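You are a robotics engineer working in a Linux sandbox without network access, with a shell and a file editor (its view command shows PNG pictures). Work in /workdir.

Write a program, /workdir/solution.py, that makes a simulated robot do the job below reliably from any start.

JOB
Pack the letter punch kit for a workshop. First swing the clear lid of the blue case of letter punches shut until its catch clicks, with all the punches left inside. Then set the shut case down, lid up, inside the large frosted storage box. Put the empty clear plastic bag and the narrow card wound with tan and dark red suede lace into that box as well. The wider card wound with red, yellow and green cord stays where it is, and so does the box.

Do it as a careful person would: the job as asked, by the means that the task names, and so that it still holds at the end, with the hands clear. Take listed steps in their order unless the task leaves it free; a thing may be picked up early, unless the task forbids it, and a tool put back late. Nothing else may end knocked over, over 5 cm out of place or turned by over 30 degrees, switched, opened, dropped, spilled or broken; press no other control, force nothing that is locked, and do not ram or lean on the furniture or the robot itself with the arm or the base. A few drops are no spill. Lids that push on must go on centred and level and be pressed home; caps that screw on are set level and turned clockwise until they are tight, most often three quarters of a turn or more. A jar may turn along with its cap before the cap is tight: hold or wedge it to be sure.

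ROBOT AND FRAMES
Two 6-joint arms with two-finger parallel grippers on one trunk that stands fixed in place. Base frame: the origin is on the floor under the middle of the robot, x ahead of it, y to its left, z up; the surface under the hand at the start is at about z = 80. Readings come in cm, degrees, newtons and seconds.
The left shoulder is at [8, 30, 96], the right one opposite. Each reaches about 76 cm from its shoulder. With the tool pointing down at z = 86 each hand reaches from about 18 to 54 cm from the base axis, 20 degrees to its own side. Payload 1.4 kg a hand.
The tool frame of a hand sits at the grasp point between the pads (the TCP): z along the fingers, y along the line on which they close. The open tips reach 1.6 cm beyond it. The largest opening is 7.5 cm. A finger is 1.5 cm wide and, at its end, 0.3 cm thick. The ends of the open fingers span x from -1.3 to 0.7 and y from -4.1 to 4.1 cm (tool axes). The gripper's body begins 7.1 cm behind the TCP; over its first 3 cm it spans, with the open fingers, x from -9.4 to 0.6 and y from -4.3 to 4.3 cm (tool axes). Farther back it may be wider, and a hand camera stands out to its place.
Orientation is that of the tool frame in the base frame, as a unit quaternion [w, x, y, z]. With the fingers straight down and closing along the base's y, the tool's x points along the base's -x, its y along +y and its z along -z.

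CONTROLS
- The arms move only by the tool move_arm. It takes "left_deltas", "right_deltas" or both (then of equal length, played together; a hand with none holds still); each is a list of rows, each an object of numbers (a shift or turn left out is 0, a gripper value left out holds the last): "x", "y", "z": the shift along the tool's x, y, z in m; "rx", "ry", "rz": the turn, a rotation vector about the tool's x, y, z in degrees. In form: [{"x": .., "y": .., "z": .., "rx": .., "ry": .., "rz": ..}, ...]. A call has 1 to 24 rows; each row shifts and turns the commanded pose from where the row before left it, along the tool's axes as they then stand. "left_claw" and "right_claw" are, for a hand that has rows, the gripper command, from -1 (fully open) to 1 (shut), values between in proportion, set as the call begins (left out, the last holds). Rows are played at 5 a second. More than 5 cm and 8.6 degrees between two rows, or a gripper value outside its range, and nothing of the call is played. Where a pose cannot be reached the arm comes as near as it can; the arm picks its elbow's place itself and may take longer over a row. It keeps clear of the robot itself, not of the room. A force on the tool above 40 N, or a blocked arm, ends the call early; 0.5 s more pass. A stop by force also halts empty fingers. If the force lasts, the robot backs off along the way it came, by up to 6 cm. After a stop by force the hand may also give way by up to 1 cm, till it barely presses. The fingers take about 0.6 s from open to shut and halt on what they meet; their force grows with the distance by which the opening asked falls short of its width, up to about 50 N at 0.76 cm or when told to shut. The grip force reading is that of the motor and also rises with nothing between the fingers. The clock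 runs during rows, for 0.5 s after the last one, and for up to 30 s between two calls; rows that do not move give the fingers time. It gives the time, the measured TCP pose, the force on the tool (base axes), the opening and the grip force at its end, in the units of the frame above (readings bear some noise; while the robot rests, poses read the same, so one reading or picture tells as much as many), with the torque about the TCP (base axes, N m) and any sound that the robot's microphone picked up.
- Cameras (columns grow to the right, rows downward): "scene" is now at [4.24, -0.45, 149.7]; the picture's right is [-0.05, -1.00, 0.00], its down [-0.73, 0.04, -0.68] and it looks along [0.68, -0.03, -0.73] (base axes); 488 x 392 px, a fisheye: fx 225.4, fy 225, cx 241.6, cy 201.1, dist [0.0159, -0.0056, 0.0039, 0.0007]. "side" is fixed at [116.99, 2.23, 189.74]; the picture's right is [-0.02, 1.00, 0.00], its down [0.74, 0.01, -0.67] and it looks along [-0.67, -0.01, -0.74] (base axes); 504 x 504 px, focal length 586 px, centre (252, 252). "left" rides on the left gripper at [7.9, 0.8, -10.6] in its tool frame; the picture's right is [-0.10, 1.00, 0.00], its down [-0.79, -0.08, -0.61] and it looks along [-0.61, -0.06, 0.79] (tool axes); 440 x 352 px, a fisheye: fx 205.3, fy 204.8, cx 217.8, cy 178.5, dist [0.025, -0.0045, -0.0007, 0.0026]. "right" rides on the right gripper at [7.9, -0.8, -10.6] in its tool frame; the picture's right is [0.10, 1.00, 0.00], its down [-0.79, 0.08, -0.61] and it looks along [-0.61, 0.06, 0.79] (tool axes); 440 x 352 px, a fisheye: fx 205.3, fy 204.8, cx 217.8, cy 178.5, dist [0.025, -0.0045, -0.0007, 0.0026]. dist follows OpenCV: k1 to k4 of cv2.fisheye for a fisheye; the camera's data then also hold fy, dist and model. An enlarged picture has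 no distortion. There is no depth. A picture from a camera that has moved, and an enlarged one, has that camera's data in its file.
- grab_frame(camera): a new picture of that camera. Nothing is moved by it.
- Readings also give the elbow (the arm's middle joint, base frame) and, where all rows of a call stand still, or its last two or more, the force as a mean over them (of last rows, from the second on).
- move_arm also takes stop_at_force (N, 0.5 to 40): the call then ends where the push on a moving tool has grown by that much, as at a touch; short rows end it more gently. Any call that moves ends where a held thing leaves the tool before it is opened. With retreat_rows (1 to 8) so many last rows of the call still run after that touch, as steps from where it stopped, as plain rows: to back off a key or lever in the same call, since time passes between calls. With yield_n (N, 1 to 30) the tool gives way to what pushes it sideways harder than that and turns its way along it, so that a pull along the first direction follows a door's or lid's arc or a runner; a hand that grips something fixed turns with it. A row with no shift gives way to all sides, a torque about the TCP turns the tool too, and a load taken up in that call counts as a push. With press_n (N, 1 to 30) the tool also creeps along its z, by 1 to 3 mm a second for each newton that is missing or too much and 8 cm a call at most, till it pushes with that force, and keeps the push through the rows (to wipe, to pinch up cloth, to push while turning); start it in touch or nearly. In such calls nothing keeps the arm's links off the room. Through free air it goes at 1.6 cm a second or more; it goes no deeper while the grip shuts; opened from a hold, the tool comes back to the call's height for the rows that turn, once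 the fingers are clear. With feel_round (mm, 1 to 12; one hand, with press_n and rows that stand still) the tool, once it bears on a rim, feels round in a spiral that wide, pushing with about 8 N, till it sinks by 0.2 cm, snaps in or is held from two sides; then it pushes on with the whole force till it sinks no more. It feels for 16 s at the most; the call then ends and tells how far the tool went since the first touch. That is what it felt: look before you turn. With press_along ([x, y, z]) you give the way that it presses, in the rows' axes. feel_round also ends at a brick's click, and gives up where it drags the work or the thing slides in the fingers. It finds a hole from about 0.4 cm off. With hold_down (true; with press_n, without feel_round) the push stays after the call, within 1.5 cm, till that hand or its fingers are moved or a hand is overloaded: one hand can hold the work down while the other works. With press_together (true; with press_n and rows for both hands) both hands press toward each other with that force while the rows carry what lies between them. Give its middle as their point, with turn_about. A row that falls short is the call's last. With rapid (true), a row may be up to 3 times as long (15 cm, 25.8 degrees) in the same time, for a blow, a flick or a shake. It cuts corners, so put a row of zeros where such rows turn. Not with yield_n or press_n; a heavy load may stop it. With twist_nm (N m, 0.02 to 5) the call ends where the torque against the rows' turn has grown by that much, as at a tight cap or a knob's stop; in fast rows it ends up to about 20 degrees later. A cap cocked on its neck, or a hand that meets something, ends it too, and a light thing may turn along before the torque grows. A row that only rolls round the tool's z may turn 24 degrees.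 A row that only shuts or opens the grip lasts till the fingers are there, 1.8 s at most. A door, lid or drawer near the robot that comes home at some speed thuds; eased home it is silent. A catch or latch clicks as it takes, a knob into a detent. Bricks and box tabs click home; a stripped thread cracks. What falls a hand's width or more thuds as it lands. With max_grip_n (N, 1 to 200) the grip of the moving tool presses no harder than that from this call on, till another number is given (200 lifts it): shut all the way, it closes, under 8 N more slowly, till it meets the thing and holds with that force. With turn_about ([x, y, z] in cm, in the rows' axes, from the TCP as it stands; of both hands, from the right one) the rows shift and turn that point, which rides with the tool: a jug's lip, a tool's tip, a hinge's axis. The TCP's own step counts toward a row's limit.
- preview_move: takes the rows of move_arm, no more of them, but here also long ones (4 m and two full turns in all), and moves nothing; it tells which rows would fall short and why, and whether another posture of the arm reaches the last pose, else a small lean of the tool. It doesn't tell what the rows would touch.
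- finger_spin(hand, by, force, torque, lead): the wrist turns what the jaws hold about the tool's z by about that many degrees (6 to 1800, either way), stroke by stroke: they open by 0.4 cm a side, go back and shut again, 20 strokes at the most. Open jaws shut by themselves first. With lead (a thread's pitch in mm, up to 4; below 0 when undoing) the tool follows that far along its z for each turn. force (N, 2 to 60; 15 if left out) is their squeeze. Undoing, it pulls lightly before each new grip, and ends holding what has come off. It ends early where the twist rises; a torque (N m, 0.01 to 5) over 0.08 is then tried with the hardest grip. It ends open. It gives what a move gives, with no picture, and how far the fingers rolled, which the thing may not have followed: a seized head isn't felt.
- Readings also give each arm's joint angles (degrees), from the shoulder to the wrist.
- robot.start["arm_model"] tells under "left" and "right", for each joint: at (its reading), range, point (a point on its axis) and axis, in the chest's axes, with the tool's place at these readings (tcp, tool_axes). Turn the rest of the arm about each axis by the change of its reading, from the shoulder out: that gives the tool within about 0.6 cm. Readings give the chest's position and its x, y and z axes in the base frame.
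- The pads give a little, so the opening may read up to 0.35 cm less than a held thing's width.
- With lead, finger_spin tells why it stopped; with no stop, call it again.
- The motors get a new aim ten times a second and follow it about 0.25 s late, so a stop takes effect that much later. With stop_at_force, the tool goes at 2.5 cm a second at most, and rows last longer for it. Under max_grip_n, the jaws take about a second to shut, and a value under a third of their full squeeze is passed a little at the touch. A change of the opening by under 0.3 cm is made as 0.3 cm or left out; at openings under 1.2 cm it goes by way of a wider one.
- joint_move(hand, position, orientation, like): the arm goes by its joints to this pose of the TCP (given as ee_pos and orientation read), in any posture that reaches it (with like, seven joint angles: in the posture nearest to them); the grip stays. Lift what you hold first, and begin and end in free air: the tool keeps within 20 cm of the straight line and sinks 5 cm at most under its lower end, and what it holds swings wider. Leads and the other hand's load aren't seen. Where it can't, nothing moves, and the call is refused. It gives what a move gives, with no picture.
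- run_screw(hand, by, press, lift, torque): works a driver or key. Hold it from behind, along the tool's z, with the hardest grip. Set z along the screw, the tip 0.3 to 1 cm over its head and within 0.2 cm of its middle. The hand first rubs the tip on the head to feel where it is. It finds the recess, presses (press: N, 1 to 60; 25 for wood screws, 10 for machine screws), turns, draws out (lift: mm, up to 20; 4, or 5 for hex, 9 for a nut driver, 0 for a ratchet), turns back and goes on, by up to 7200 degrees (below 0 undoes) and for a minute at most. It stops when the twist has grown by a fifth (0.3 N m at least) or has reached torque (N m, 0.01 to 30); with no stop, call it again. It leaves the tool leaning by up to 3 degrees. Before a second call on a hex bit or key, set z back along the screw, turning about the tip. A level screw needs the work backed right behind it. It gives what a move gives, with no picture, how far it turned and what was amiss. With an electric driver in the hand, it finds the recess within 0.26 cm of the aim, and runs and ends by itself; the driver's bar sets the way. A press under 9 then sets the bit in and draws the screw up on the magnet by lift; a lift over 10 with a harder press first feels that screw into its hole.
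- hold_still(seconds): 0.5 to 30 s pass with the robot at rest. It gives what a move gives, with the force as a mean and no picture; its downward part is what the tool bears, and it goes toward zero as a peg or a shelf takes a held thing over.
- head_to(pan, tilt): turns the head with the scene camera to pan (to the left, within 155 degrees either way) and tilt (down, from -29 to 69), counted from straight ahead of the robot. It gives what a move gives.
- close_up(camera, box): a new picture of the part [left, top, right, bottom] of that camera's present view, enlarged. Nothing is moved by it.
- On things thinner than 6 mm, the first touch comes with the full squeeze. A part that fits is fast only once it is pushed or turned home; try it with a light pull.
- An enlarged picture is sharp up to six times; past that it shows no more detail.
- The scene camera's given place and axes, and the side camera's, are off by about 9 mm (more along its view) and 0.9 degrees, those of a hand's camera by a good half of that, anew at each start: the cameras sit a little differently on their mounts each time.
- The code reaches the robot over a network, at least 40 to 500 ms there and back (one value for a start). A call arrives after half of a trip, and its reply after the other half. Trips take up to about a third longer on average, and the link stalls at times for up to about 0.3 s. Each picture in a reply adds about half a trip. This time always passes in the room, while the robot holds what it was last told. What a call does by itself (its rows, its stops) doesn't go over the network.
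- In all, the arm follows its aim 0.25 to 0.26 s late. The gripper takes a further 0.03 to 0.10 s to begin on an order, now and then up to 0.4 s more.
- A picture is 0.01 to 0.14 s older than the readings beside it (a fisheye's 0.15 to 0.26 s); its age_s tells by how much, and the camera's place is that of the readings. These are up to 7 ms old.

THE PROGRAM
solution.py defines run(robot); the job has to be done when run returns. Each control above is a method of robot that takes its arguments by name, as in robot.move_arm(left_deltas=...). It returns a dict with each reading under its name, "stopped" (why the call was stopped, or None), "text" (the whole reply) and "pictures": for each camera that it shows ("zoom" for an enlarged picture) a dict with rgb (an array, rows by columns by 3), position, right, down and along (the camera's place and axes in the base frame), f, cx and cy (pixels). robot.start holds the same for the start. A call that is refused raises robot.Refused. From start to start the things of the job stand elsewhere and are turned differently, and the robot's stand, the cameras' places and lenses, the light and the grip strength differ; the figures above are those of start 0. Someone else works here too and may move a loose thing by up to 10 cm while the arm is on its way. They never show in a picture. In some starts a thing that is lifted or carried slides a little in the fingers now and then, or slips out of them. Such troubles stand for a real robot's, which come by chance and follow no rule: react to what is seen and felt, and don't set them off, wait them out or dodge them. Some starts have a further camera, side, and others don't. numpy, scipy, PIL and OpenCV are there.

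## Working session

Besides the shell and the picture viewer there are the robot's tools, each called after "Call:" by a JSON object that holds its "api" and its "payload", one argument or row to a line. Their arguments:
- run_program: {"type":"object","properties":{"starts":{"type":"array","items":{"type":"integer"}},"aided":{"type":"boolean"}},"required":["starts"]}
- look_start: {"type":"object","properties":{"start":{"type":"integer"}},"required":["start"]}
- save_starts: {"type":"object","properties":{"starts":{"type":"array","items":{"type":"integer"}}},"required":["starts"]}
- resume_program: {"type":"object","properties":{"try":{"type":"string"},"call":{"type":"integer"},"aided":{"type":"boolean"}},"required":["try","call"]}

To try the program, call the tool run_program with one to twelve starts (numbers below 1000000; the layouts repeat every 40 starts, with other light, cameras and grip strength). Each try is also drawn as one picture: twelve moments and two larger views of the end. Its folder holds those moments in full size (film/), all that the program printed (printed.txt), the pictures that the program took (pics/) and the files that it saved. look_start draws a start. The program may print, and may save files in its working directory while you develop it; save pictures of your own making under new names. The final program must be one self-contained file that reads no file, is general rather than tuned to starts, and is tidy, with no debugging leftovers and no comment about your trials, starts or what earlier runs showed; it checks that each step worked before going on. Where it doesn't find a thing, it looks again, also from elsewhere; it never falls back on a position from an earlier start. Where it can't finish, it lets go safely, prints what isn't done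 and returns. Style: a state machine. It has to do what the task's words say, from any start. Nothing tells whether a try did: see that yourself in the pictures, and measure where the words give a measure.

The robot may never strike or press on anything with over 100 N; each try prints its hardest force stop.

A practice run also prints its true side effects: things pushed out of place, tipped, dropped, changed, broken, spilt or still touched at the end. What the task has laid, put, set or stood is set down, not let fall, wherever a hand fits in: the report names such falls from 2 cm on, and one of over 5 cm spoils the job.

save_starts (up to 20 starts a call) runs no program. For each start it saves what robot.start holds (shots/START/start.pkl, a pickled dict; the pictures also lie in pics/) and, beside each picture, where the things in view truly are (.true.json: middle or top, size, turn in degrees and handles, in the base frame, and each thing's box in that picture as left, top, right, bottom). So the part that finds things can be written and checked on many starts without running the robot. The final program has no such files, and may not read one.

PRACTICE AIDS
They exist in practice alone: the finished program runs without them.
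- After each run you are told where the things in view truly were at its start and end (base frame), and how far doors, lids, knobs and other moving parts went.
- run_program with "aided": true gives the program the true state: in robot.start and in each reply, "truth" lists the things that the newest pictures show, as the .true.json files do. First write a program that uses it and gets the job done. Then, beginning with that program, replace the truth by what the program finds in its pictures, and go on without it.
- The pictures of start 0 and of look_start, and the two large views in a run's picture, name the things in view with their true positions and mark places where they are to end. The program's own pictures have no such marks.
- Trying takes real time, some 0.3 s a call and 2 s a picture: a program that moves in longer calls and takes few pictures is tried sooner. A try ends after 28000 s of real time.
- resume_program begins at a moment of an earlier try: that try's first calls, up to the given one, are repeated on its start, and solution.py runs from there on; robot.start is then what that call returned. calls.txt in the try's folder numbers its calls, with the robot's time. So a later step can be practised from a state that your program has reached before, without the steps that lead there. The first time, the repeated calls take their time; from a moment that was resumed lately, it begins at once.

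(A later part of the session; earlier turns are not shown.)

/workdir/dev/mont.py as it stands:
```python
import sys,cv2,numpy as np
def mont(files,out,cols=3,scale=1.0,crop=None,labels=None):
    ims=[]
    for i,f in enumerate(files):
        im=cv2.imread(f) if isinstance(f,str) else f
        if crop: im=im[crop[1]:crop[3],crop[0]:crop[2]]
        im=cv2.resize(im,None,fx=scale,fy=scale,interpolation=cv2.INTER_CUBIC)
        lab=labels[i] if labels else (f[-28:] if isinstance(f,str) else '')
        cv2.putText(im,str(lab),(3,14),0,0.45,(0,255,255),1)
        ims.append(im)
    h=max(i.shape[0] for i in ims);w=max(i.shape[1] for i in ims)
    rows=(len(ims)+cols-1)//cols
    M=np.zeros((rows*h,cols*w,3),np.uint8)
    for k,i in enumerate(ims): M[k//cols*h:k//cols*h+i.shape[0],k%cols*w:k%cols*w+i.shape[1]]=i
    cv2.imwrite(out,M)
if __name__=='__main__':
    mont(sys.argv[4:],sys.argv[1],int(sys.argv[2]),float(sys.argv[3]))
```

```bash
cd /workdir/dev; cat src/e_plan.py
```

```text
# ---------------------------------------------------------------- planning

# The box: its origin lies under its middle and y runs along its length. Half sizes are (across, along).
BOX_RIM_Z = 10.5
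BOX_FLOOR_Z = 0.3
BOX_INNER_FLOOR = np.array([7.6, 15.2])
BOX_INNER_RIM = np.array([8.2, 15.9])
BOX_OUTER_RIM = np.array([8.65, 16.4])

HAND_CAMERA = np.array([8.7, 0.0, -11.8])

# The way of the shut fingertips from behind the open lid to above its front, as (x, z) in the case's frame.
LID_WAY = ((12.0, 4.6), (5.5, 8.6), (2.0, 8.6), (-1.2, 7.3))


@dataclass(frozen=True)
class Kind:
    """How a thing is handled. Its origin lies under its middle and y runs along its length."""
    name: str
    half: tuple        # half width and half length
    height: float
    grip_z: float      # height of the grasp point over its underside
    grip_y: tuple      # grasp places along its length, the best first
    rolls: tuple       # sideways leans that the grasp may have
    looks: tuple       # heights of the fingertips over its top at which the aim is corrected
    widths: tuple      # openings that show it to be in the fingers
    force: float
    release: float     # opening that lets it go
    drop_z: float      # height of the grasp point over the support when it is let go
    carry_z: float     # height of the grasp point in transit
    sag: float         # how far its weight pulls the hand down

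    def grasps(self):
        """Tool poses in the thing's frame, each with a cost."""
        return [(Pose(np.array([0.0, y, self.grip_z]), rot([0, roll, 0]) @ tool_axes(yaw, tilt)),
                 0.1 * abs(y - self.grip_y[0]) + 0.006 * abs(tilt - 15) + 0.08 * abs(roll))
                for y in self.grip_y for yaw in (90, -90) for tilt in range(-5, 45, 5) for roll in self.rolls]


CASE = Kind("case", half=(3.7, 8.5), height=LID_TOP, grip_z=3.3, grip_y=(0.0, -0.8, 0.8), rolls=(0,),
            looks=(4.2, 2.7, 1.6, 0.8, 0.65, 0.5), widths=(6.6, 7.4), force=200, release=7.5, drop_z=3.3,
            carry_z=96.5, sag=2.0)
BAG = Kind("bag", half=(6.0, 6.0), height=4.0, grip_z=2.0, grip_y=(0.0,), rolls=(0, -7, 7),
           looks=(5.0,), widths=(0.05, 1.5), force=200, release=4.0, drop_z=3.6, carry_z=100.0, sag=0.0)
CARD = Kind("card", half=(3.2, 5.6), height=2.4, grip_z=1.9, grip_y=(-1.0, 0.0, -2.0), rolls=(0, -7, 7),
            looks=(4.2, 1.6), widths=(5.2, 6.8), force=12, release=7.2, drop_z=1.9, carry_z=96.0, sag=0.0)
KINDS = (CASE, BAG, CARD)


def hand_outline(opening):
    """Points on the outside of the fingers, body and camera, in the tool frame."""
    inner = opening / 2
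    one_side = polyline([(0.8, inner + 0.3, 1.6), (0.5, inner + 2.7, -5.3), (0.5, inner + 2.7, -6.4),
                         (-9.9, inner + 2.5, -6.4), (-9.9, inner + 2.5, -5.2), (-5.5, inner + 2.0, -3.8),
                         (-0.4, inner + 0.3, 1.6)], 1.6)
    one_side = np.vstack([one_side, [(-9.4, 4.3, -10.0), (0.6, 4.3, -10.0)]])
    camera = HAND_CAMERA + np.vstack([np.eye(3), -np.eye(3)]) * [1.8, 2.2, 1.8]
    return np.vstack([one_side, one_side * [1, -1, 1], camera, polyline([(-1, 0, -11.4), (7, 0, -11.2)], 2.0),
                      polyline([(-9.4, 0, -7), (-9.4, 0, -13), (-7.3, 0, -20)], 3.0)])


def outside(points, half):
    """Signed distance from a rectangle round the origin, measured along its axes."""
    return (np.abs(points[..., :2]) - half).max(-1)


@dataclass
class Bench:
    """What a survey showed: the box, the pose of each kind of thing, and where the top is bare."""
    box: Pose = None
    things: dict = field(default_factory=dict)
    lid_down: bool = False
    is_bare: object = None

    def in_box(self, pose):
        return outside(self.box.inverse()(pose.p), BOX_INNER_FLOOR) < 0

    def clearance(self, points, inside, without):
        """Least distance of each set of points from the box and from the case."""
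        local = self.box.inverse()(points)
        if inside:
            share = np.clip(local[..., 2:] / BOX_RIM_Z, 0, 1)
            wall = -outside(local, BOX_INNER_FLOOR + share * (BOX_INNER_RIM - BOX_INNER_FLOOR))
        else:
            wall = outside(local, BOX_OUTER_RIM)
        gap = np.maximum(wall, local[..., 2] - BOX_RIM_Z)
        if without is not CASE:
            local = self.things[CASE].inverse()(points)
            gap = np.minimum(gap, np.maximum(outside(local, CASE.half), local[..., 2] - CASE.height))
        return gap.min(-1)


@dataclass
class Transfer:
    """One pick and place. Source and target are in the survey's terms, the rest in those of the arm's readings."""
    kind: Kind
    hand: Hand
    grasp: Pose         # the tool's pose in the thing's frame
    source: Pose
    target: Pose
    into_box: bool
    seen: Pose = None   # the thing as the hand's camera shows it
    shift: Pose = None  # from the survey's terms to the arm's, near the target
    attempts: int = 0
    putting_back: bool = False

    def release_pose(self):
        """Where the tool is when it lets go."""
        target = self.target if self.shift is None else self.shift @ self.target
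        return (target @ self.grasp).moved((self.kind.drop_z - self.kind.grip_z) * UP)


class Planner:
    """Chooses hand, grasp and place. A score is about the least clearance in cm; reach counts alike."""

    BEST = 2.0
    GOOD = 0.6
    USABLE = 0.1

    def __init__(self, hands):
        self.hands = hands

    def lid_sweep(self, case, lid_down):
        """The hand and the poses that swing the lid down (or only lead to pressing it, if it is down)."""
        tips = case([(x, 3.0, z) for x, z in LID_WAY[-1 if lid_down else 0:]])
        options = []
        for hand in self.hands:
            bearing = azimuth(tips[0] - hand.arm.base)
            for roll in (0, -45, 45, -90, 90):
                for lean in range(15, 60, 5):
                    R = hand.arm.leaned(Pose(tips[0], tool_axes(bearing + roll)), lean).R
                    way = tips - R @ FINGERTIP
                    room = hand.arm.margin(np.vstack([way, way[-1] - 4 * UP]), np.array([R] * (len(way) + 1))).min()
                    camera = (R @ HAND_CAMERA)[2] - 6.0
                    score = min(room / 6, camera, 1.5) - 0.02 * lean - 0.004 * abs(roll) - 0.004 * abs(bearing)
                    options.append((score, hand, [Pose(p, R) for p in way]))
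        return max(options, key=lambda option: option[0])[1:]

    @staticmethod
    def box_view(hand, box, release):
        """A pose turned like the one in which the hand lets go, from which its camera sees the box from end to end."""
        forward = box.R[:, 1] * np.sign(box.R[:, 1] @ np.cross(release.R[:, 1], UP))
        across = np.cross(forward, UP)
        shifts = grid((0, -9), (18, 9), 3.0, 0.0).reshape(-1, 3)[:, :2]
        options = []
        for tilt in range(0, 45, 5):
            R = tool_axes(azimuth(forward), tilt)
            for z in (TRAVEL_Z + 1, TRAVEL_Z + 4, TRAVEL_Z + 7):
                camera = R @ HAND_CAMERA + (z - TABLE_Z) * UP
                behind = BOX_INNER_FLOOR[1] + camera[2] * np.tan(np.radians(tilt - 3)) + camera @ forward
                places = box.p - behind * forward + (z - TABLE_Z) * UP + shifts @ [forward, across]
                scores = (np.minimum(hand.arm.margin(places, np.array([R] * len(places))), 5.0)
                          - np.abs(shifts) @ [0.1, 0.04] - 0.02 * abs(tilt - 12) - 0.02 * z)
                options.append((scores.max(), Pose(places[scores.argmax()], R)))
        return max(options, key=lambda option: option[0])[1]

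    @staticmethod
    def reach(hand, kind, p, R, straight):
        arm = hand.arm
        low = np.minimum(arm.margin(p, R), arm.margin(p + straight * UP, R))
        top = p * [1, 1, 0] + (kind.carry_z + kind.sag) * UP
        out = (p - arm.base) * [1, 1, 0]
        axis = np.cross(out / np.linalg.norm(out, axis=-1, keepdims=True), UP)
        high = np.max([arm.margin(top, rot(lean * axis) @ R) for lean in (0, 12, 24)], axis=0)
        return np.minimum(low, high + 3) / 6

    def scores(self, bench, kind, hand, places, picking, inside, grasps=None):
        """Score of each grasp (columns) with the thing at each of the places (rows)."""
        grasps, costs = zip(*(grasps or kind.grasps()))
        lift = 0.0 if picking else kind.drop_z - kind.grip_z
        p = np.vstack([place([grasp.p for grasp in grasps]) for place in places]) + lift * UP
        R = np.vstack([place.R @ np.array([grasp.R for grasp in grasps]) for place in places])
        straight = kind.height - kind.grip_z + 3.0 if picking else 3.0 + kind.sag
        score = np.minimum(self.reach(hand, kind, p, R, straight), self.BEST)
        some = score > -0.5
        points = hand_outline(7.5 if picking else kind.release) @ R[some].transpose(0, 2, 1) + p[some, None]
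        score[some] = np.minimum(score[some], bench.clearance(points, inside, kind))
        return score.reshape(len(places), -1) - costs

    def box_places(self, bench, kind):
        """Places in the box, each with the highest score it may get: the case at one end, the rest beside it."""
        box = bench.box
        if kind is CASE:
            along = BOX_INNER_FLOOR[1] - CASE.half[1] - 0.4
            return [(box @ Pose.flat(0, end * along, BOX_FLOOR_Z, yaw + skew), 0.8 if skew else self.BEST)
                    for end in (1, -1) for yaw in (0, 180) for skew in (0, -6, 6)]
        case = bench.things[CASE]
        middle = box.inverse()(case.p)[1]
        end = -np.sign(middle) or 1.0
        near, far = end * middle + CASE.half[1], BOX_INNER_FLOOR[1] + 0.2
        places = [(case @ Pose.flat(0, 0, CASE.height, yaw), 0.3) for yaw in (0, 180)]
        if far - near > (8.0 if kind is BAG else 2 * CARD.half[1]):
            shifts, skew = ((0.0, -1.0), 15) if kind is BAG else ((0.0,), 5)
            places += [(box @ Pose.flat(0, end * ((near + far) / 2 + shift), BOX_FLOOR_Z, yaw + turn),
                        1.0 if shift or turn else self.BEST)
                       for shift in shifts for yaw in (0, 180) for turn in (0, -skew, skew)]
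        return places

    def box_scores(self, bench, kind, hand):
        places, ceilings = zip(*self.box_places(bench, kind))
        return places, np.minimum(self.scores(bench, kind, hand, places, False, True), np.array(ceilings)[:, None])

    def room_left(self, bench, case_place):
        """How well the card could be put in after the case has gone to this place."""
        later = Bench(bench.box, {CASE: case_place})
        return max(self.box_scores(later, CARD, hand)[1].max() for hand in self.hands)

    @staticmethod
    def table_places(bench, kind):
        """Free places on the table where a thing may be passed on or gripped anew."""
        outline = polyline(np.array([(1, 1), (1, -1), (-1, -1), (-1, 1), (1, 1), (-1, -1)]) * kind.half, 2.0)
        outline = np.c_[outline, np.zeros(len(outline))]
        obstacles = [(bench.box.inverse(), BOX_OUTER_RIM + 2.5)] + [
            (pose.inverse(), np.add(other.half, 1.5)) for other, pose in bench.things.items() if other is not kind]
        own = bench.things[kind].inverse()
        places = []
        for x, y, _ in grid((28, -21), (52, 21), 3.0, TABLE_Z).reshape(-1, 3):
            for yaw in range(0, 360 if kind is CARD else 180, 15):
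                place = Pose.flat(x, y, TABLE_Z, yaw)
                points = place(outline)
                if all(outside(frame(points), half).min() > 0 for frame, half in obstacles) \
                        and (bench.is_bare(points) | (outside(own(points), kind.half) < 2.5)).all():
                    places.append(place)
        return places

    def plan(self, bench, kind, caution=0.0):
        """The next transfer of the thing: into the box if one hand can do that well, else to a better place."""
        source = bench.things[kind]
        sources = [source.moved(0, yaw * UP) for yaw in (range(0, 180, 15) if kind is BAG else (0,))]
        picks, puts, options = {}, {}, []
        for hand in self.hands:
            picks[hand] = self.scores(bench, kind, hand, sources, True, False)
            places, put = self.box_scores(bench, kind, hand)
            if kind is CASE:
                put = np.minimum(put, [[self.room_left(bench, place) + 0.3] for place in places])
            puts[hand] = put.max(0)
            options.append(self.best(kind, hand, sources, picks[hand], places, put, True))
        direct = max(score for score, _ in options)
        places = self.table_places(bench, kind) if direct < self.GOOD + caution else []
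        if places:
            onward = np.max([np.minimum(self.scores(bench, kind, hand, places, True, False) - 0.6, puts[hand]).max(1)
                             for hand in self.hands], axis=0)
            way = np.array([0.004 * np.linalg.norm(place.p - source.p) for place in places])
            for hand in self.hands:
                put = np.minimum(self.scores(bench, kind, hand, places, False, False), onward[:, None] - 0.15)
                options.append(self.best(kind, hand, sources, picks[hand], places, put - way[:, None], False))
            options = options[:2] + [option for option in options[2:] if option[0] > direct + 0.15]
        score, transfer = max(options, key=lambda option: option[0])
        note("plan", kind.name, direct, score)
        return transfer if score > self.USABLE else None

    @staticmethod
    def best(kind, hand, sources, pick, places, put, into_box):
        first, second = pick.max(0), put.max(0)
        both = np.minimum(first, second)
        choice = np.argmax(both + 0.1 * (first + second))
        return both[choice], Transfer(kind, hand, kind.grasps()[choice][0], sources[pick[:, choice].argmax()],
                                      places[put[:, choice].argmax()], into_box)

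    def regripped(self, bench, transfer, grasp):
        """The grasp to go by, given the one that is seen: as much of its turn as the hand can follow."""
        options = [(Pose(grasp.p, transfer.grasp.toward(grasp, share).R), 0.0) for share in (1.0, 0.7, 0.4, 0.0)]
        scores, = self.scores(bench, transfer.kind, transfer.hand, [transfer.target], False, transfer.into_box,
                              options)
        return options[np.minimum(scores, 0.5).argmax()][0]
```

```bash
cd /workdir/dev; cat src/f_eyes.py
```

```text
# ---------------------------------------------------------------- looking

class Camera:
    def __init__(self, link, name):
        self.link, self.name = link, name
        self.lens = None

    def placed(self, picture):
        return picture

    def whole(self):
        self.lens = self.link.picture(self.name)
        return self.placed(self.lens)

    def zoom(self, pose, half, height):
        """An enlarged picture of a block that stands at pose."""
        block = [(x, y, z) for x in (-half[0], half[0]) for y in (-half[1], half[1]) for z in (0, height)]
        pixels = self.placed(self.lens).project(pose(block))
        size = np.array(self.lens.rgb.shape[1::-1])
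        low = np.clip(pixels.min(0), 0, size - 24)
        high = np.clip(pixels.max(0), low + 24, size)
        return self.placed(self.link.picture(self.name, [int(value) for value in (*low, *high)]))


class HandCamera(Camera):
    def __init__(self, hand):
        super().__init__(hand.link, hand.side)
        self.hand = hand
        self.mount = None

    def placed(self, picture):
        return picture if self.mount is None else replace(picture, camera=self.hand.pose @ self.mount)

    def calibrate(self):
        """Find how the camera truly sits on the hand, from the outline of the open fingers."""
        self.mount = self.hand.pose.inverse() @ self.whole().camera
        picture = self.zoom(self.hand.pose @ Pose(np.array([-1.0, 0.0, -2.0])), (1.5, 5.6), 4.5)
        fingers, _ = fit_edges(replace(picture, camera=self.mount), Pose(np.zeros(3)), FINGER_EDGES, warmth,
                               (0.9, 0.5, 0.25, 0.15), (0.4, 0.4, 0.4, 0.6, 0.6, 0.6))
        self.mount = fingers.inverse() @ self.mount


def levelled(pose, pivot):
    """A pose seen from a hand, turned about the grasp point so that the hand's own lean drops out."""
    axis = np.cross(pose.R[:, 2], UP)
    turn = rot(pose.slope * axis / max(np.linalg.norm(axis), 1e-9))
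    return Pose(pivot + turn @ (pose.p - pivot), turn @ pose.R)


def seated(pose, picture, floor):
    """A pose slid along the line of sight till it stands on the floor."""
    ray = pose.p + 4 * UP - picture.camera.p
    return pose.moved(ray * (floor - pose.p[2]) / ray[2])


def match(look, picture, guess, reach, turn=180):
    """The score and pose of the best likeness within reach of a guess, and turned from it by no more than turn."""
    yaws = guess.yaw + np.arange(-turn, turn + 1, 8)
    return look.refine(picture, look.search(picture, guess.p - reach, guess.p + reach, guess.p[2], yaws)[0])


def match_box(picture, guess, reach, turn, tilts=False):
    leans = (-4, 0, 4) if tilts else (0,)
    turns = [rot([x, y, z]) @ guess.R for x in leans for y in leans for z in np.arange(-turn, turn + 1, 2.5)]
    rough, fine = (BoxOutline(picture, guess.p, width) for width in (0.7, 0.45))
    starts = BoxOutline(picture, guess.p, 0.8).search(guess.p - reach, guess.p + reach, turns, 3)
    return max((fine.refine(rough.refine(start, tilts)[1], tilts) for start in starts), key=lambda fit: fit[0])


class Eyes:
    def __init__(self, link, hands):
        self.scene = Camera(link, "scene")
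        self.on = {hand: HandCamera(hand) for hand in hands}
        self.without_bag = None  # a picture of the box before the bag went in

    def survey(self, camera, bench, last_box, expected):
        """Add to the bench what it lacks and the camera shows; expected holds places in the box to look at first."""
        view = camera.whole()
        bench.box = bench.box or self.box(camera, view, last_box)
        bench.is_bare = bench.is_bare or bare_top(view)
        if bench.box is None:
            return
        for kind, find in ((CASE, self.case), (CARD, self.card), (BAG, self.bag)):
            if kind not in bench.things:
                pose = find(camera, view, bench, [bench.box @ expected[kind]] if kind in expected else [])
                if pose is not None:
                    bench.things[kind] = pose

    @staticmethod
    def box(camera, view, last):
        def guesses():
            if last is not None:
                yield last
            outline = BoxOutline(view, np.array([42.0, 0.0, 85.0]), 1.2)
            yield from outline.search(BENCH_LOW, BENCH_HIGH, [rot(yaw * UP) for yaw in range(-90, 90, 5)], 3)

        fits = []
        for guess in guesses():
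            picture = camera.zoom(guess, BOX_OUTER_RIM + 3, BOX_RIM_Z)
            score, pose = match_box(picture, guess, 4.5, 7.5, isinstance(camera, HandCamera))
            note("box", score, pose)
            fits.append((score, Pose.flat(*seated(pose, picture, TABLE_Z).p, pose.yaw)))
            if score > 0.72:
                break
        score, pose = max(fits, key=lambda fit: fit[0])
        return pose if score > 0.58 else None

    @staticmethod
    def case(camera, view, bench, guesses):
        """The pose of the case; the bench is told whether its lid is down."""
        rough = [look.refine(view, look.search(view, BENCH_LOW, BENCH_HIGH, TABLE_Z)[0])
                 for look in (OPEN_CASE, SHUT_CASE)]
        for guess in guesses + [pose for _, pose in sorted(rough, key=lambda fit: -fit[0])]:
            picture = camera.zoom(guess, (11, 11), 9)
            open_score, open_pose = match(OPEN_CASE, picture, guess, 4)
            shut_score, shut_pose = match(SHUT_CASE, picture, guess, 4)
            agreement, _ = label_pose(picture, shut_pose)
            note("case", open_score, open_pose, shut_score, shut_pose, agreement)
            bench.lid_down = shut_score > max(open_score, 0.6) and agreement > 0.35
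            if bench.lid_down or (open_score > 0.6 and not bench.in_box(open_pose)):
                return shut_pose if bench.lid_down else open_pose
        return None

    @staticmethod
    def card(camera, view, bench, guesses):
        for guess in guesses + LACE_CARD.search(view, BENCH_LOW, BENCH_HIGH, TABLE_Z, count=3):
            score, pose = match(LACE_CARD, camera.zoom(guess, (9, 9), 2), guess, 3)
            note("card", score, pose)
            if score > (0.45 if any(guess is place for place in guesses) else 0.57):
                return pose
        return None

    def bag(self, camera, view, bench, _):
        def free(points):
            clear = outside(bench.box.inverse()(points), BOX_OUTER_RIM) > 0
            for kind, pose in bench.things.items():
                clear &= outside(pose.inverse()(points), kind.half) > 0
            return clear

        score, pose = find_bag(view, BENCH_LOW, BENCH_HIGH, TABLE_Z, free)
        note("bag", score, pose)
        if self.without_bag is not None and camera is self.scene:
            change, place = find_new_film(self.without_bag, view, bench.box)
            note("film", change, place)
            if change > 0.06 and score < 0.72:
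                return place
        return pose if score > 0.64 else None

    def from_hand(self, hand, kind, guess, look, near):
        """Where the hand's camera shows a thing, or None if it is not about where the guess has it.

        near says that the guess comes from the look before; otherwise the thing is sought well around it.
        """
        camera = self.on[hand]
        if kind is BAG:
            score, pose = find_bag(camera.whole(), guess.p - 8, guess.p + 8, guess.p[2])
            note("hand bag", score, pose)
            return Pose(pose.p, guess.R) if score > 0.35 and np.linalg.norm(pose.p - guess.p) < 5 else None
        if not near:
            score, pose = match(look, camera.whole(), guess, 11, 24)
            note("hand wide", score, pose)
            if np.linalg.norm(pose.p - guess.p) > 5:
                return None
            guess = pose
        picture = camera.zoom(guess, np.add(kind.half, 2.5), kind.height)
        if not (near and look is SHUT_CASE):
            score, guess = match(look, picture, guess, 3, 16)
            note("hand " + kind.name, score, guess)
            if score < 0.45:
                return None
        if look is not SHUT_CASE:
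            return guess
        agreement, pose = label_pose(picture, guess)
        note("hand label", agreement, pose)
        return pose if agreement > 0.45 else None

    def box_from_hand(self, hand, guess):
        score, pose = match_box(self.on[hand].whole(), guess, 4.5, 7.5, True)
        pose = levelled(pose, hand.pose.p)
        note("hand box", score, pose)
        return pose if score > 0.5 and np.linalg.norm(pose.p - guess.p) < 5.5 else None

    def box_moved(self, box):
        """Whether the scene camera shows the box clearly better somewhere else than where it stood."""
        picture = self.scene.zoom(box, BOX_OUTER_RIM + 10, BOX_RIM_Z)
        here, _ = match_box(picture, box, 0.8, 2.5)
        there, pose = match_box(picture, box, 11.0, 15)
        note("box moved", here, there, pose)
        return there > max(here + 0.2, 0.55) and np.linalg.norm(pose.p[:2] - box.p[:2]) > 3.0

    def held(self, hand, kind, grasp):
        """The tool's pose in the frame of the thing that it holds, as the hand's camera shows it."""
        if kind is BAG:
            return grasp
        guess = hand.pose @ grasp.inverse()
        picture = self.on[hand].zoom(guess.moved(kind.height * guess.R[:, 2]), np.subtract(kind.half, (0, 1.5)), 0)
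        score, pose = label_pose(picture, guess) if kind is CASE else LACE_CARD.refine(picture, guess)
        note("held", kind.name, score, guess.inverse() @ pose)
        return pose.inverse() @ hand.pose if score > 0.5 and kind is CASE else grasp
```

```bash
cd /workdir/dev; cat src/g_job.py; cat dbg.py; cat build.sh lg.sh
```

```text
# ---------------------------------------------------------------- the job

class State(Enum):
    PREPARE = auto()
    SURVEY = auto()
    SEARCH = auto()
    DECIDE = auto()
    SHUT_LID = auto()
    PLAN = auto()
    SIGHT_BOX = auto()
    APPROACH = auto()
    ALIGN = auto()
    GRASP = auto()
    CARRY = auto()
    SET_DOWN = auto()
    RELEASE = auto()
    RECOVER = auto()
    GIVE_UP = auto()
    DONE = auto()


SURVEY_HEAD = dict(pan=0, tilt=60)
OTHER_HEADS = (dict(pan=30, tilt=55), dict(pan=-30, tilt=55), dict(pan=0, tilt=48))
MOST_TRIES = 7
MOST_REFUSALS = 5

# Sideways offsets for the attempts to get the open fingers down on both sides of a thing.
ENTRY_OFFSETS = (0.0, -0.12, 0.12, -0.24, 0.24, 0.0)
ENTRY_TOLERANCE = 0.1


class Job:
    """A state machine: each state is a method that does one step, checks it and names the next state."""

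    def __init__(self, robot):
        self.link = Link(robot)
        self.hands = [Hand(self.link, "left"), Hand(self.link, "right")]
        self.eyes = Eyes(self.link, self.hands)
        self.planner = Planner(self.hands)
        self.bench = Bench()
        self.last_box = None
        self.latched = False
        self.released = {}  # where each thing was let go, in the box's frame
        self.packed = {}    # where each thing was then seen, in the box's frame
        self.tries = Counter()
        self.transfer = None

    def run(self):
        state = State.PREPARE
        while state is not State.DONE:
            try:
                state = self.step(state)
            except self.link.robot.Refused as refusal:
                print("The robot refused a call:", refusal)
                self.tries["call"] += 1
                if state is State.GIVE_UP:
                    break
                state = State.RECOVER if self.tries["call"] < MOST_REFUSALS else State.GIVE_UP
        self.report()

    def step(self, state):
        return getattr(self, state.name.lower())()

    def report(self):
        missing = ["the lid is not latched"] * (not self.latched)
        missing += [f"the {kind.name} was not seen in the box" for kind in KINDS if kind not in self.packed]
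        print("Not done: " + "; ".join(missing) if missing else "The kit is packed.")

    def out_of_tries(self, step):
        self.tries[step] += 1
        return self.tries[step] > MOST_TRIES

    def holding(self):
        if self.transfer is None:
            return False
        low, high = self.transfer.kind.widths
        return self.transfer.hand.shut and low < self.transfer.hand.width < high

    def unseen(self):
        return [kind for kind in KINDS if kind not in self.bench.things and kind not in self.packed]

    def prepare(self):
        for hand in self.hands:
            hand.grip(7.5)
            hand.park()
            self.eyes.on[hand].calibrate()
        self.link.call("head_to", **SURVEY_HEAD)
        return State.SURVEY

    def survey(self):
        for hand in self.hands:
            hand.park()
        self.last_box, self.bench = self.bench.box or self.last_box, Bench()
        self.eyes.survey(self.eyes.scene, self.bench, self.last_box, self.released)
        return State.SEARCH if self.bench.box is None or self.unseen() else State.DECIDE

    def other_views(self):
        for head in OTHER_HEADS:
            self.link.call("head_to", **head)
            yield self.eyes.scene
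        for hand in self.hands:
            hand.grip(7.5)
            for bearing in (-35 * hand.sign, 20 * hand.sign):
                hand.travel(Pose(hand.tucked(bearing).p + 8 * UP, tool_axes(bearing, 15)))
                yield self.eyes.on[hand]
            hand.park()

    def search(self):
        """Look for what the survey missed, with the head turned and from the hands."""
        for camera in self.other_views():
            self.eyes.survey(camera, self.bench, self.last_box, self.released)
            if self.bench.box is not None and not self.unseen():
                break
        self.link.call("head_to", **SURVEY_HEAD)
        for hand in self.hands:
            hand.park()
        return State.GIVE_UP if self.bench.box is None else State.DECIDE

    def decide(self):
        """Note what has been seen in the box, and choose the next step of the job."""
        bench = self.bench
        if CASE in bench.things and not bench.lid_down:
            self.latched = False
        for kind in KINDS:
            if kind not in bench.things and kind in self.packed:
                bench.things[kind] = bench.box @ self.packed[kind]
            elif kind in bench.things and bench.in_box(bench.things[kind]):
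                self.packed[kind] = bench.box.inverse() @ bench.things[kind]
            else:
                self.packed.pop(kind, None)
        if self.latched and len(self.packed) == len(KINDS):
            return State.DONE
        if not self.latched:
            return State.SHUT_LID if CASE in bench.things and CASE not in self.packed else State.GIVE_UP
        return State.PLAN

    def shut_lid(self):
        """Draw the lid forward with the shut fingertips and press its front down till the catch clicks."""
        if self.out_of_tries("lid"):
            return State.GIVE_UP
        case, lid_down = self.bench.things[CASE], self.bench.lid_down
        hand, way = self.planner.lid_sweep(case, lid_down)
        hand.grip(7.5)
        hand.travel(hand.column(Pose(case([2.0, 0.0, 12.0]), way[0].R), TRAVEL_Z)[-1])
        seen = self.eyes.from_hand(hand, CASE, case, SHUT_CASE if lid_down else OPEN_CASE, False)
        if seen is None:
            return State.SURVEY
        way = [Pose((levelled(seen, hand.pose.p) @ case.inverse())(pose.p), pose.R) for pose in way]
        hand.grip(0.0)
        column = hand.column(way[0], TRAVEL_Z)
        clicks = self.link.clicks
        if hand.follow(hand.swing(hand.aim, column[-1]) + column[::-1] + way[:1], speed=2.5) \
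                and hand.follow(way, speed=1.2):
            for depth in (2.4, 1.0, 1.0, 1.0):
                if not hand.follow([hand.aim.moved(-depth * UP)], speed=0.5, still=1) or self.link.clicks > clicks:
                    break
        self.latched = self.link.clicks > clicks
        return State.SURVEY

    def plan(self):
        kind = next(kind for kind in KINDS if kind not in self.packed)
        if kind not in self.bench.things or self.out_of_tries(kind):
            return State.GIVE_UP
        self.transfer = self.planner.plan(self.bench, kind, caution=0.3 * max(self.tries[kind] - 2, 0))
        if self.transfer is None:
            return State.GIVE_UP
        if kind is BAG:
            self.eyes.without_bag = self.eyes.scene.whole()
        self.transfer.hand.grip(7.5)
        return State.SIGHT_BOX if self.transfer.into_box else State.APPROACH

    def sight_box(self):
        """Look at the box with the hand that will go into it, to have the target in that arm's own terms."""
        transfer, hand = self.transfer, self.transfer.hand
        hand.travel(self.planner.box_view(hand, self.bench.box, transfer.release_pose()))
        box = self.eyes.box_from_hand(hand, self.bench.box)
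        if box is not None:
            transfer.shift = box @ self.bench.box.inverse()
        return State.APPROACH

    def entry_pose(self, clearance):
        """The tool's pose with the fingertips so far above the place where they are to pass the thing's top."""
        transfer = self.transfer
        tips = np.r_[transfer.grasp(FINGERTIP)[:2], transfer.kind.height] + ENTRY_OFFSETS[transfer.attempts] * X
        R = transfer.seen.R @ transfer.grasp.R
        return Pose(transfer.seen(tips) + clearance * UP - R @ FINGERTIP, R)

    def look_at_thing(self, near):
        transfer = self.transfer
        look = SHUT_CASE if transfer.kind is CASE else LACE_CARD
        seen = self.eyes.from_hand(transfer.hand, transfer.kind, transfer.seen, look, near)
        if seen is not None and not (near and transfer.kind is BAG):
            transfer.seen = seen
        return seen is not None

    def approach(self):
        transfer, hand = self.transfer, self.transfer.hand
        transfer.seen = transfer.source
        hand.travel(hand.column(self.entry_pose(transfer.kind.looks[0]), TRAVEL_Z)[-1])
        if not self.look_at_thing(False):
            return State.SURVEY
        if transfer.shift is None:
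            transfer.shift = Pose(levelled(transfer.seen, hand.pose.p).p - transfer.source.p)
        hover = self.entry_pose(transfer.kind.looks[0])
        arrived = hand.follow(hand.column(hover, TRAVEL_Z)[::-1] + [hover], speed=2.5, still=1)
        return State.ALIGN if arrived else State.SURVEY

    def align(self):
        """Come down step by step, steering the fingertips by a look at each step."""
        transfer, hand, looks = self.transfer, self.transfer.hand, self.transfer.kind.looks
        for step, clearance in enumerate(looks):
            if not self.look_at_thing(True):
                return State.SURVEY
            goal = self.entry_pose(looks[min(step + 1, len(looks) - 1)])
            miss = goal(FINGERTIP) - hand.pose(FINGERTIP)
            note("align", clearance, miss @ goal.R[:, 1], miss, rotvec(goal.R @ hand.pose.R.T))
            if step == len(looks) - 1 or (clearance < 1.0 and abs(miss @ goal.R[:, 1]) < ENTRY_TOLERANCE):
                break
            if not (hand.nudge(goal) if step == 0 else hand.creep(miss)):
                return State.SURVEY
        return State.GRASP

    def grasp(self):
        transfer, kind, hand = self.transfer, self.transfer.kind, self.transfer.hand
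        depth = kind.height - transfer.grasp(FINGERTIP)[2]
        goal = self.entry_pose(-depth)(FINGERTIP) - hand.pose.R @ FINGERTIP
        if hand.lower(goal) > (1.0 if kind is CARD else 1.6):
            transfer.attempts += 1
            if transfer.attempts == len(ENTRY_OFFSETS):
                return State.RECOVER
            hand.creep((self.entry_pose(kind.looks[0]).p[2] - hand.aim.p[2] + 0.5) * UP)
            return State.ALIGN
        hand.grip(0.0, kind.force)
        if not self.holding():
            return State.RECOVER
        grasp = transfer.seen.inverse() @ hand.pose
        transfer.grasp = Pose(np.r_[0.0, grasp.p[1:]], transfer.grasp.R)
        note("grasped", grasp.p)
        return State.CARRY

    def check_grasp(self):
        """Allow for the thing having slid or turned in the fingers."""
        transfer = self.transfer
        seen = self.eyes.held(transfer.hand, transfer.kind, transfer.grasp)
        transfer.grasp = self.planner.regripped(self.bench, transfer, seen)

    def carry(self):
        transfer, kind, hand = self.transfer, self.transfer.kind, self.transfer.hand
        height = kind.carry_z + kind.sag
        if not (hand.rise(height, speed=2.0) and hand.rise(kind.carry_z - hand.lag) and self.holding()):
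            return State.RECOVER
        column = hand.column(transfer.release_pose().moved((3.0 + kind.sag) * UP), max(height, hand.aim.p[2]))
        if not hand.follow(hand.swing(hand.aim, column[-1]), speed=3.0, still=1) or not self.holding():
            return State.RECOVER
        if transfer.into_box and self.eyes.box_moved(self.bench.box):
            return State.RECOVER
        self.check_grasp()
        return State.SET_DOWN

    def set_down(self):
        """Go down clear of the box's end wall, close up to it, and sink till the thing stands."""
        transfer, kind, hand = self.transfer, self.transfer.kind, self.transfer.hand
        goal = transfer.release_pose()
        inward = np.zeros(3)
        if kind is CASE and transfer.into_box:
            inward = (self.bench.box.p - transfer.target.p) * [1, 1, 0]
            inward *= 2.0 / np.linalg.norm(inward)
        start = goal.moved(inward + (3.5 + kind.sag) * UP)
        if not (hand.follow(hand.column(start, hand.aim.p[2])[::-1] + [start], speed=1.5, still=1)
                and hand.nudge(goal.moved(inward + 2.5 * UP)) and self.holding()):
            return State.RECOVER
        self.check_grasp()
        goal = transfer.release_pose()
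        if not (hand.nudge(goal.moved(1.6 * UP), 0.6) and hand.nudge(goal.moved(1.2 * UP), 0.6)):
            return State.RECOVER
        if kind is BAG:
            hand.lower(goal.p)
        else:
            hand.touch_down(goal.p[2] - 2.0)
        note("set down", hand.pose.p - goal.p)
        return State.RELEASE

    def release(self):
        transfer, kind, hand = self.transfer, self.transfer.kind, self.transfer.hand
        if hand.lag > 0.5:
            hand.creep((hand.lag - 0.3) * UP)
        hand.grip(kind.release)
        if transfer.into_box:
            self.released[kind] = self.bench.box.inverse() @ transfer.target
        hand.follow([hand.aim.moved((kind.height - kind.grip_z + FINGERTIP[2] + 1.8) * UP)], speed=1.0)
        return State.SURVEY

    def recover(self):
        """Put a held thing back where it came from, or failing that straight down; then start afresh."""
        transfer = self.transfer
        if self.holding():
            transfer.into_box = False
            if not transfer.putting_back:
                transfer.putting_back, transfer.target, transfer.shift = True, transfer.seen, None
                return State.CARRY
            transfer.hand.touch_down(TABLE_Z + transfer.kind.grip_z)
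            return State.RELEASE
        for hand in self.hands:
            if hand.shut:
                hand.grip(7.5 if transfer is None or hand is not transfer.hand else transfer.kind.release)
        return State.SURVEY

    def give_up(self):
        if self.holding():
            self.transfer.hand.touch_down(TABLE_Z + self.transfer.kind.grip_z)
            self.release()
        for hand in self.hands:
            hand.park()
        return State.DONE


def run(robot):
    Job(robot).run()


import pickle as _pk, os as _os
_LOG=[]
def log(*a):
    with open('log.txt','a') as f: print(*a,file=f)
_call=Link.call
def _logged(self,control,**kw):
    r=_call(self,control,**kw)
    self.n=getattr(self,'n',0)+1
    if r.get('truth'): self.truth=r['truth']
    if r.get('pictures'):
        tag=getattr(self,'tag','')
        _pk.dump({'pic':list(r['pictures'].values())[0],'cam':kw['camera'],'read':{k:v for k,v in self.readings.items() if k not in('pictures','text','truth','arm_model')},'truth':r.get('truth')},open(f'p{self.n:03d}_{kw["camera"]}{tag}.pkl','wb'))
    if control=='move_arm': self.last=(kw,r)
    return r
Link.call=_logged
_hinit=Hand.__init__
def _hi(self,link,side):
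    _hinit(self,link,side); link.hands={**getattr(link,'hands',{}),side:self}
Hand.__init__=_hi
def truth(link,name):
    for t in getattr(link,'truth',link.robot.start.get('truth')):
        if t['name']==name and 'centre' in t: return t
_step=Job.step
def _ls(self,state):
    t=self.transfer
    log('==',state.name,*((t.kind.name,t.hand.side,'src',t.source.p.round(1),round(t.source.yaw),'tgt',t.target.p.round(1),round(t.target.yaw),'box' if t.into_box else 'table','tilt',round(np.degrees(np.arcsin(-t.grasp.R[2,0])))) if state is State.APPROACH else ()))
    return _step(self,state)
Job.step=_ls

def _fmt(v):
    if isinstance(v,Pose): return f"<{v.p[0]:.2f} {v.p[1]:.2f} {v.p[2]:.2f} y{v.yaw:.1f}"+(f" t{rotvec(rot(-v.yaw*UP)@v.R)[:2].round(1)}>" if v.slope>0.01 else ">")
    if isinstance(v,np.ndarray): return str(v.round(2))
    if isinstance(v,float): return f"{v:.2f}"
    return str(v)
def note(*a): log('   >',*map(_fmt,a))
_seen={}
_SHORT={'punch case lid':'LID','letter punch case':'CASE','clear cord bag':'BAG','frosted storage box':'BOX','suede lace card':'CARD'}
_logged0=Link.call
def _logged2(self,control,**kw):
    r=_logged0(self,control,**kw)
    if r.get('pictures'):
        ch=[]
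        for t in r.get('truth') or []:
            if t['name'] in _SHORT and 'top' not in t and 'centre' in t:
                v=(t['centre'],t.get('yaw'),t.get('tilt'),t.get('now'),t.get('top_z'))
                if _seen.get(t['name'])!=v: _seen[t['name']]=v;ch.append(f"{_SHORT[t['name']]} {[x for x in v if x is not None]}")
        log(f"[{self.n}] pic {kw['camera']} {kw.get('box','')}",*(['TRUTH']+ch if ch else []))
    return r
Link.call=_logged2

_play0=Hand._play
def _play1(self,poses,still,**o):
    ok=_play0(self,poses,still,**o)
    kw,r=self.link.last;h=self.side
    ex=[l for l in r['text'].split('\n') if not l.startswith(('left_','right_','chest','head','clock','left joints','right joints','truth'))]
    log(f"[{self.link.n}] t={r['clock']} {h} rows={len(kw[h+'_deltas'])} p={r[h+'_ee_pos']} lag={(self.pose.p-self.aim.p).round(2)} {rotvec(self.pose.R@self.aim.R.T).round(1)} F={r[h+'_ft_force']} w={r[h+'_width']} g={r[h+'_finger_force']}",r['stopped'] or '',ex or '')
    return ok
Hand._play=_play1
#!/bin/bash
cat /workdir/dev/src/*.py "$@" > /workdir/solution.py; python3 -m py_compile /workdir/solution.py
#!/bin/bash
# short log view: lg.sh RUNDIR FROM TO  (call numbers);  with 4th arg: notes only
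sed -E 's/ dq=\[[^]]*\]//; s/ rows=[0-9]+//; s/  +/ /g; s/t=[0-9.]+ //; s/ g=[0-9.]+//; s/\[ /[/g; s/ \]/]/g' "$1/log.txt" | awk -v a=${2:-0} -v b=${3:-9999} '{ if (match($0,/^\[[0-9]+\]/)) n=substr($0,2,RLENGTH-2)+0; if (n>=a && n<=b) print }' | if [ -n "$4" ]; then grep -vE '^\[[0-9]+\] (left|right) .*w=[0-9.]+ *$' | grep -vE '^\[[0-9]+\] pic [a-z]+ (\[[0-9, ]+\])? *$' | sed -E 's/pic [a-z]+ (\[[0-9, ]+\])? ?//' | grep -vE '^== (DECIDE|PLAN)'; else sed -E 's/ F=\[[^]]*\]//' | grep -vE '^\[[0-9]+\] pic [a-z]+ (\[[0-9, ]+\])? *$'; fi | cut -c1-${W:-170}
```

```bash
cd /workdir; cat dev/load.py; ls runs | tail -12; W=200 dev/lg.sh runs/013_start14 0 999 n | grep -vE "^ > (box|case|bag|card|film) [0-9]" | head -120
```

```text
import pickle,glob,json,os,time
_D=os.path.dirname(os.path.abspath(__file__))
for _f in sorted(glob.glob(_D+'/src/*.py')): exec(compile(open(_f).read(),_f,'exec'))
def truths(s):
    T={}
    for f in glob.glob(f'{_D}/../shots/{s%40}/pics/*.true.json'):
        for t in json.load(open(f))['things']:
            if t['name']!='letter punch' and 'top' not in t: T[t['name']]=t
    return T
def bench_from(T):
    c=T['letter punch case'];b=T['frosted storage box'];k=T['suede lace card'];g=T['clear cord bag']
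    case=Pose.flat(*c['centre'][:2],c['foot_top_z'][0],c['yaw']+90); case=case@Pose.flat(0.2,0,0,0)
    return Bench(Pose.flat(*b['centre'][:2],80,wrap(b['yaw']+90,180)),{CASE:case,BAG:Pose.flat(*g['centre'][:2],80,0),CARD:Pose.flat(*k['centre'][:2],k['foot_top_z'][0],k['yaw'])},T['punch case lid']['now'])
class FakeRobot:
    def __init__(s,n): s.start=pickle.load(open(f'{_D}/../shots/{n}/start.pkl','rb'))
def P(f):
    d=pickle.load(open(f,'rb')); p=Picture.read(d['pic']); p.d=d; p.name=f.split('runs/')[-1][:-4]
    p.T={t['name']:t for t in d['truth'] or [] if t['name']!='letter punch' and 'top' not in t}
    if d['cam'] in('left','right'):
        r=d['read'];w,x,y,z=r[d['cam']+'_orientation'];p.tool=Pose(np.array(r[d['cam']+'_ee_pos']),Rotation.from_quat([x,y,z,w]).as_matrix())
    return p
def G(pat): return sorted(glob.glob(_D+'/../runs/'+pat))
def draw(p,pts,col=(0,255,0),im=None,s=1):
    if im is None: im=cv2.resize(np.clip(p.rgb,0,255).astype(np.uint8)[:,:,::-1],None,fx=s,fy=s,interpolation=cv2.INTER_CUBIC)
    for u in p.project(np.reshape(pts,(-1,3))):
        if np.isfinite(u).all(): cv2.circle(im,tuple(int(v) for v in ((u+.5)*s-.5)*16),8,col,-1,cv2.LINE_AA,4)
    return im
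from mont import mont
def calib(d):
    out={}
    for f in glob.glob(d+'/p00[68]_*cal.pkl'):
        p=P(f);p.camera=p.tool.inverse()@p.camera
        out[p.d['cam']]=fit_edges(p,Pose(np.zeros(3)),FINGER_EDGES,warmth,(0.9,0.5,0.25,0.15),(0.4,0.4,0.4,0.6,0.6,0.6))[0]
    return out
def fixcam(p,C):
    p.camera=p.tool@C[p.d['cam']].inverse()@p.tool.inverse()@p.camera
def mounts(d):
    out={}
    for side,n in (('left',0),('right',0)):
        p=P(sorted(glob.glob(f'{d}/p*_{side}*.pkl'))[1]);m=p.tool.inverse()@p.camera;p.camera=m
        C,a=fit_edges(p,Pose(np.zeros(3)),FINGER_EDGES,warmth,(0.9,0.5,0.25,0.15),(0.4,0.4,0.4,0.6,0.6,0.6))
        out[side]=C.inverse()@m;out[side+'C']=(C,a)
    return out
MNT={}
def H(f):
    d=os.path.dirname(f)
    if d not in MNT: MNT[d]=mounts(d)
    p=P(f);p.camera=p.tool@MNT[d][p.d['cam']];return p
def tcase(T):
    c=T['letter punch case'];return Pose.flat(*c['centre'][:2],c['centre'][2]-1.4,c['yaw']+90)@Pose.flat(0.2,0,0,0)
NOTES=[]
def note(*a): NOTES.append(a)
012_start1
012_start10
012_start11
012_start13
012_start14
012_start21
012_start3
012_start6
013_start10
013_start13
013_start14
013_start3
== PREPARE
[4] TRUTH punch case lid [[49.1, 10.0, 85.7], 105.0] letter punch case [[42.3, 10.0, 81.4], -90.0, 0] clear cord bag [[42.5, 29.0, 81.2], 84.6] frosted storage box [[39.9, -19.5, 85.2], 119.0, 0] sued
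== SURVEY
== SHUT_LID
 > hand wide 0.76 <43.58 7.78 80.00 y2.1>
 > hand case 0.76 <43.63 7.80 80.00 y2.1>
[24] left p=[41.89, 10.71, 87.53] lag=[-0.03 -0.15 -1.32] [-0. 0.2 -0.] F=[5.3, -1.2, 6.9] w=0.0 ['heard: click']
== SURVEY
[28] TRUTH punch case lid [[42.5, 10.0, 84.7], -0.0]
 > plan case 0.43 0.43
== SIGHT_BOX
 > hand box 0.79 <39.28 -20.34 80.53 y29.6>
== APPROACH case left src [41.6 10.9 80.] -2 tgt [35.4 -12.9 80.3] 28 box tilt 15
[37] TRUTH polishing cloth [[66.8, 11.0, 81.3], 82.2] rouge cloth [[67.4, 11.5, 81.3], 81.4] silver chain spool [[78.1, 11.8, 82.9], -90.0, 0] gold chain spool [[77.4, 19.9, 83.4], -90.0, 0] leather c
 > hand wide 0.79 <42.84 8.84 80.00 y1.3>
 > hand case 0.79 <42.88 8.75 80.00 y1.5>
 > hand label 0.81 <42.74 9.10 80.39 y1.3 t[-1.9 0.3]>
== ALIGN
 > hand label 0.91 <42.56 8.94 80.25 y1.0 t[-2.3 -0.2]>
 > align 4.20 -0.62 [-0.6 -0.32 -2.37] [-0.6 0.64 -0.51]
 > hand label 0.79 <42.49 9.00 80.30 y0.9 t[-2.3 -0.3]>
 > align 2.70 -0.19 [-0.19 -0.07 -0.92] [-0.08 -0.03 -0.34]
 > hand label 0.79 <42.44 9.06 80.26 y1.0 t[-2.4 -0.3]>
 > align 1.60 -0.00 [0. 0.09 -0.88] [-0.19 -0.02 -0.19]
 > hand label 0.74 <42.39 9.08 80.23 y1.0 t[-2.5 0.1]>
 > align 0.80 -0.01 [-0.02 0.11 -0.24] [-0.26 0.41 -0.23]
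== GRASP
 > grasped [-0.07 0.95 3.18]
== CARRY
[55] TRUTH punch case lid [[35.7, -12.4, 96.5], 0.1] letter punch case [[35.9, -12.7, 93.3], -62.0, 8]
 > box moved 0.80 0.80 <38.32 -18.44 80.00 y28.1>
 > held case 0.77 <0.05 0.24 0.03 y-0.2 t[-0.3 -0.6]>
== SET_DOWN
[57] left p=[36.71, -15.38, 88.66] lag=[1.01 -1.34 -9.84] [8.8 6.5 0.2] F=[-4.7, 8.3, -6.3] w=7.14 ["left hand out of reach, approached as far as the arm can: row 10 (row 10: the arm can't take that p
== RECOVER
== CARRY
[61] TRUTH punch case lid [[42.3, 9.5, 98.7], 0.1] letter punch case [[42.0, 9.5, 95.4], -90.0, 3]
 > held case 0.78 <0.01 -0.04 0.01 y0.1 t[-0.1 -0.1]>
== SET_DOWN
[64] TRUTH punch case lid [[42.4, 9.5, 87.3], 0.1] letter punch case [[42.1, 9.5, 84.0], -90.0, 1]
 > held case 0.81 <0.07 0.02 0.03 y0.1 t[0. -0.5]>
 > set down [0.04 -0.11 0.12]
== RELEASE
== SURVEY
[77] TRUTH punch case lid [[42.4, 9.6, 84.7], -0.0] letter punch case [[42.2, 9.6, 81.4], -90.0, 0]
 > plan case 0.43 0.43
== SIGHT_BOX
 > hand box 0.77 <39.17 -20.42 80.58 y29.6>
== APPROACH case left src [41.5 10.5 80.] -2 tgt [35.4 -12.8 80.3] 28 box tilt 15
 > hand wide 0.79 <42.72 8.41 80.00 y0.8>
 > hand case 0.78 <42.77 8.28 80.00 y1.0>
 > hand label 0.83 <42.62 8.64 80.40 y0.8 t[-2. 0.3]>
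== ALIGN
 > hand label 0.93 <42.40 8.46 80.25 y0.5 t[-2.4 0.3]>
 > align 4.20 -0.37 [-0.38 -0.12 -2.07] [0.03 0.64 -0.33]
 > hand label 0.80 <42.31 8.57 80.22 y0.5 t[-2.4 0.2]>
 > align 2.70 -0.10 [-0.1 0.07 -1.01] [-0.03 -0.48 -0.22]
 > hand label 0.81 <42.34 8.58 80.23 y0.6 t[-2.4 -0.1]>
 > align 1.60 -0.12 [-0.12 0.12 -0.87] [0.07 -0.58 -0.18]
 > hand label 0.80 <42.26 8.65 80.22 y0.5 t[-2.3 0.3]>
 > align 0.80 0.00 [-0. 0.1 -0.22] [0.19 -0.22 -0.24]
== GRASP
 > grasped [-0.02 0.93 3.3]
== CARRY
[104] TRUTH punch case lid [[35.6, -12.7, 96.4], 0.1] letter punch case [[35.8, -13.1, 93.1], -61.0, 8]
 > box moved 0.80 0.67 <39.67 -17.73 80.02 y28.1>
 > held case 0.79 <0.11 0.25 0.07 y-0.2 t[0. -1.5]>
== SET_DOWN
[106] left p=[36.44, -15.78, 88.97] lag=[0.85 -1.65 -9.53] [8.2 6.1 0.1] F=[-5.4, 7.5, -5.7] w=7.14 ["left hand out of reach, approached as far as the arm can: row 10 (row 10: the arm can't take that 
== RECOVER
== CARRY
[110] TRUTH punch case lid [[42.3, 9.1, 98.7], 0.1] letter punch case [[42.0, 9.1, 95.4], -91.0, 2] frosted storage box [[39.8, -19.2, 85.2], 119.0, 0]
 > held case 0.84 <0.06 -0.05 -0.01 y-0.2 t[-0. -1.3]>
== SET_DOWN
[113] TRUTH punch case lid [[42.3, 9.1, 87.5], 0.1] letter punch case [[42.1, 9.1, 84.3], -91.0, 1]
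 > held case 0.77 <0.10 0.02 0.05 y0.2 t[-0. -0.8]>
 > set down [0.15 -0.13 0.12]
== RELEASE
== SURVEY
[126] TRUTH punch case lid [[42.4, 9.1, 84.7], -0.0] letter punch case [[42.2, 9.1, 81.4], -91.0, 0]
 > plan case 0.43 0.43
== SIGHT_BOX
 > hand box 0.79 <39.32 -19.98 80.42 y29.3>
== APPROACH case left src [41.5 10. 80.] -2 tgt [35.3 -12.5 80.3] 27 box tilt 15
 > hand wide 0.79 <42.68 7.93 80.00 y0.3>
 > hand case 0.79 <42.73 7.82 80.00 y0.6>
 > hand label 0.84 <42.57 8.18 80.38 y0.4 t[-1.9 0.7]>
== ALIGN
 > hand label 0.91 <42.42 8.05 80.21 y0.3 t[-2.3 0.2]>
 > align 4.20 -0.46 [-0.47 -0.15 -2.22] [-0.59 0.48 -0.3]
 > hand label 0.81 <42.36 8.12 80.28 y0.4 t[-2.4 0.2]>
 > align 2.70 -0.08 [-0.08 0.09 -0.9] [0.13 -0.35 -0.2]
 > hand label 0.81 <42.35 8.16 80.26 y0.4 t[-2.5 0.1]>
 > align 1.60 0.02 [0.02 0.07 -0.83] [0.04 -0.44 -0.18]
 > hand label 0.83 <42.39 8.27 80.25 y0.5 t[-2.4 -0.2]>
 > align 0.80 -0.07 [-0.07 0.14 -0.39] [0.19 -0.63 -0.14]
== GRASP
 > grasped [-0.08 0.88 3.18]
== CARRY
[153] TRUTH punch case lid [[35.8, -12.1, 96.6], 0.1] letter punch case [[36.0, -12.5, 93.3], -62.0, 8]
 > box moved 0.81 0.81 <37.99 -17.96 80.38 y27.4>
 > held case 0.79 <0.10 0.21 -0.00 y-0.0 t[0.1 -1.5]>
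== SET_DOWN
[155] left p=[36.52, -14.71, 87.14] lag=[0.71 -0.99 -11.36] [11.1 8.1 0.1] F=[-2.7, 4.1, -7.0] w=7.14 ["left hand out of reach, approached as far as the arm can: row 10 (row 10: the arm can't take tha
== RECOVER
== CARRY
[158] TRUTH punch case lid [[42.1, 8.8, 98.9], 0.1] letter punch case [[42.0, 8.7, 95.7], -90.0, 1]
 > held case 0.81 <0.08 -0.03 0.01 y-0.1 t[0.1 -1.5]>
== SET_DOWN
[161] TRUTH punch case lid [[42.6, 8.7, 87.1], 0.1] letter punch case [[42.3, 8.6, 83.8], -91.0, 1]
 > held case 0.78 <0.08 -0.00 0.04 y0.3 t[-0.1 -0.6]>
 > set down [0.23 -0.34 0.15]
== RELEASE
== SURVEY
[173] TRUTH punch case lid [[42.6, 8.7, 84.7], -0.0] letter punch case [[42.5, 8.7, 81.4], -91.0, 0]
 > plan case 0.43 0.43
== SIGHT_BOX
 > hand box 0.77 <39.24 -20.02 80.42 y29.1>
== APPROACH case left src [41.7 9.6 80.] -2 tgt [35.3 -12.6 80.3] 27 box tilt 15
 > hand wide 0.79 <43.00 7.41 80.00 y0.4>
```

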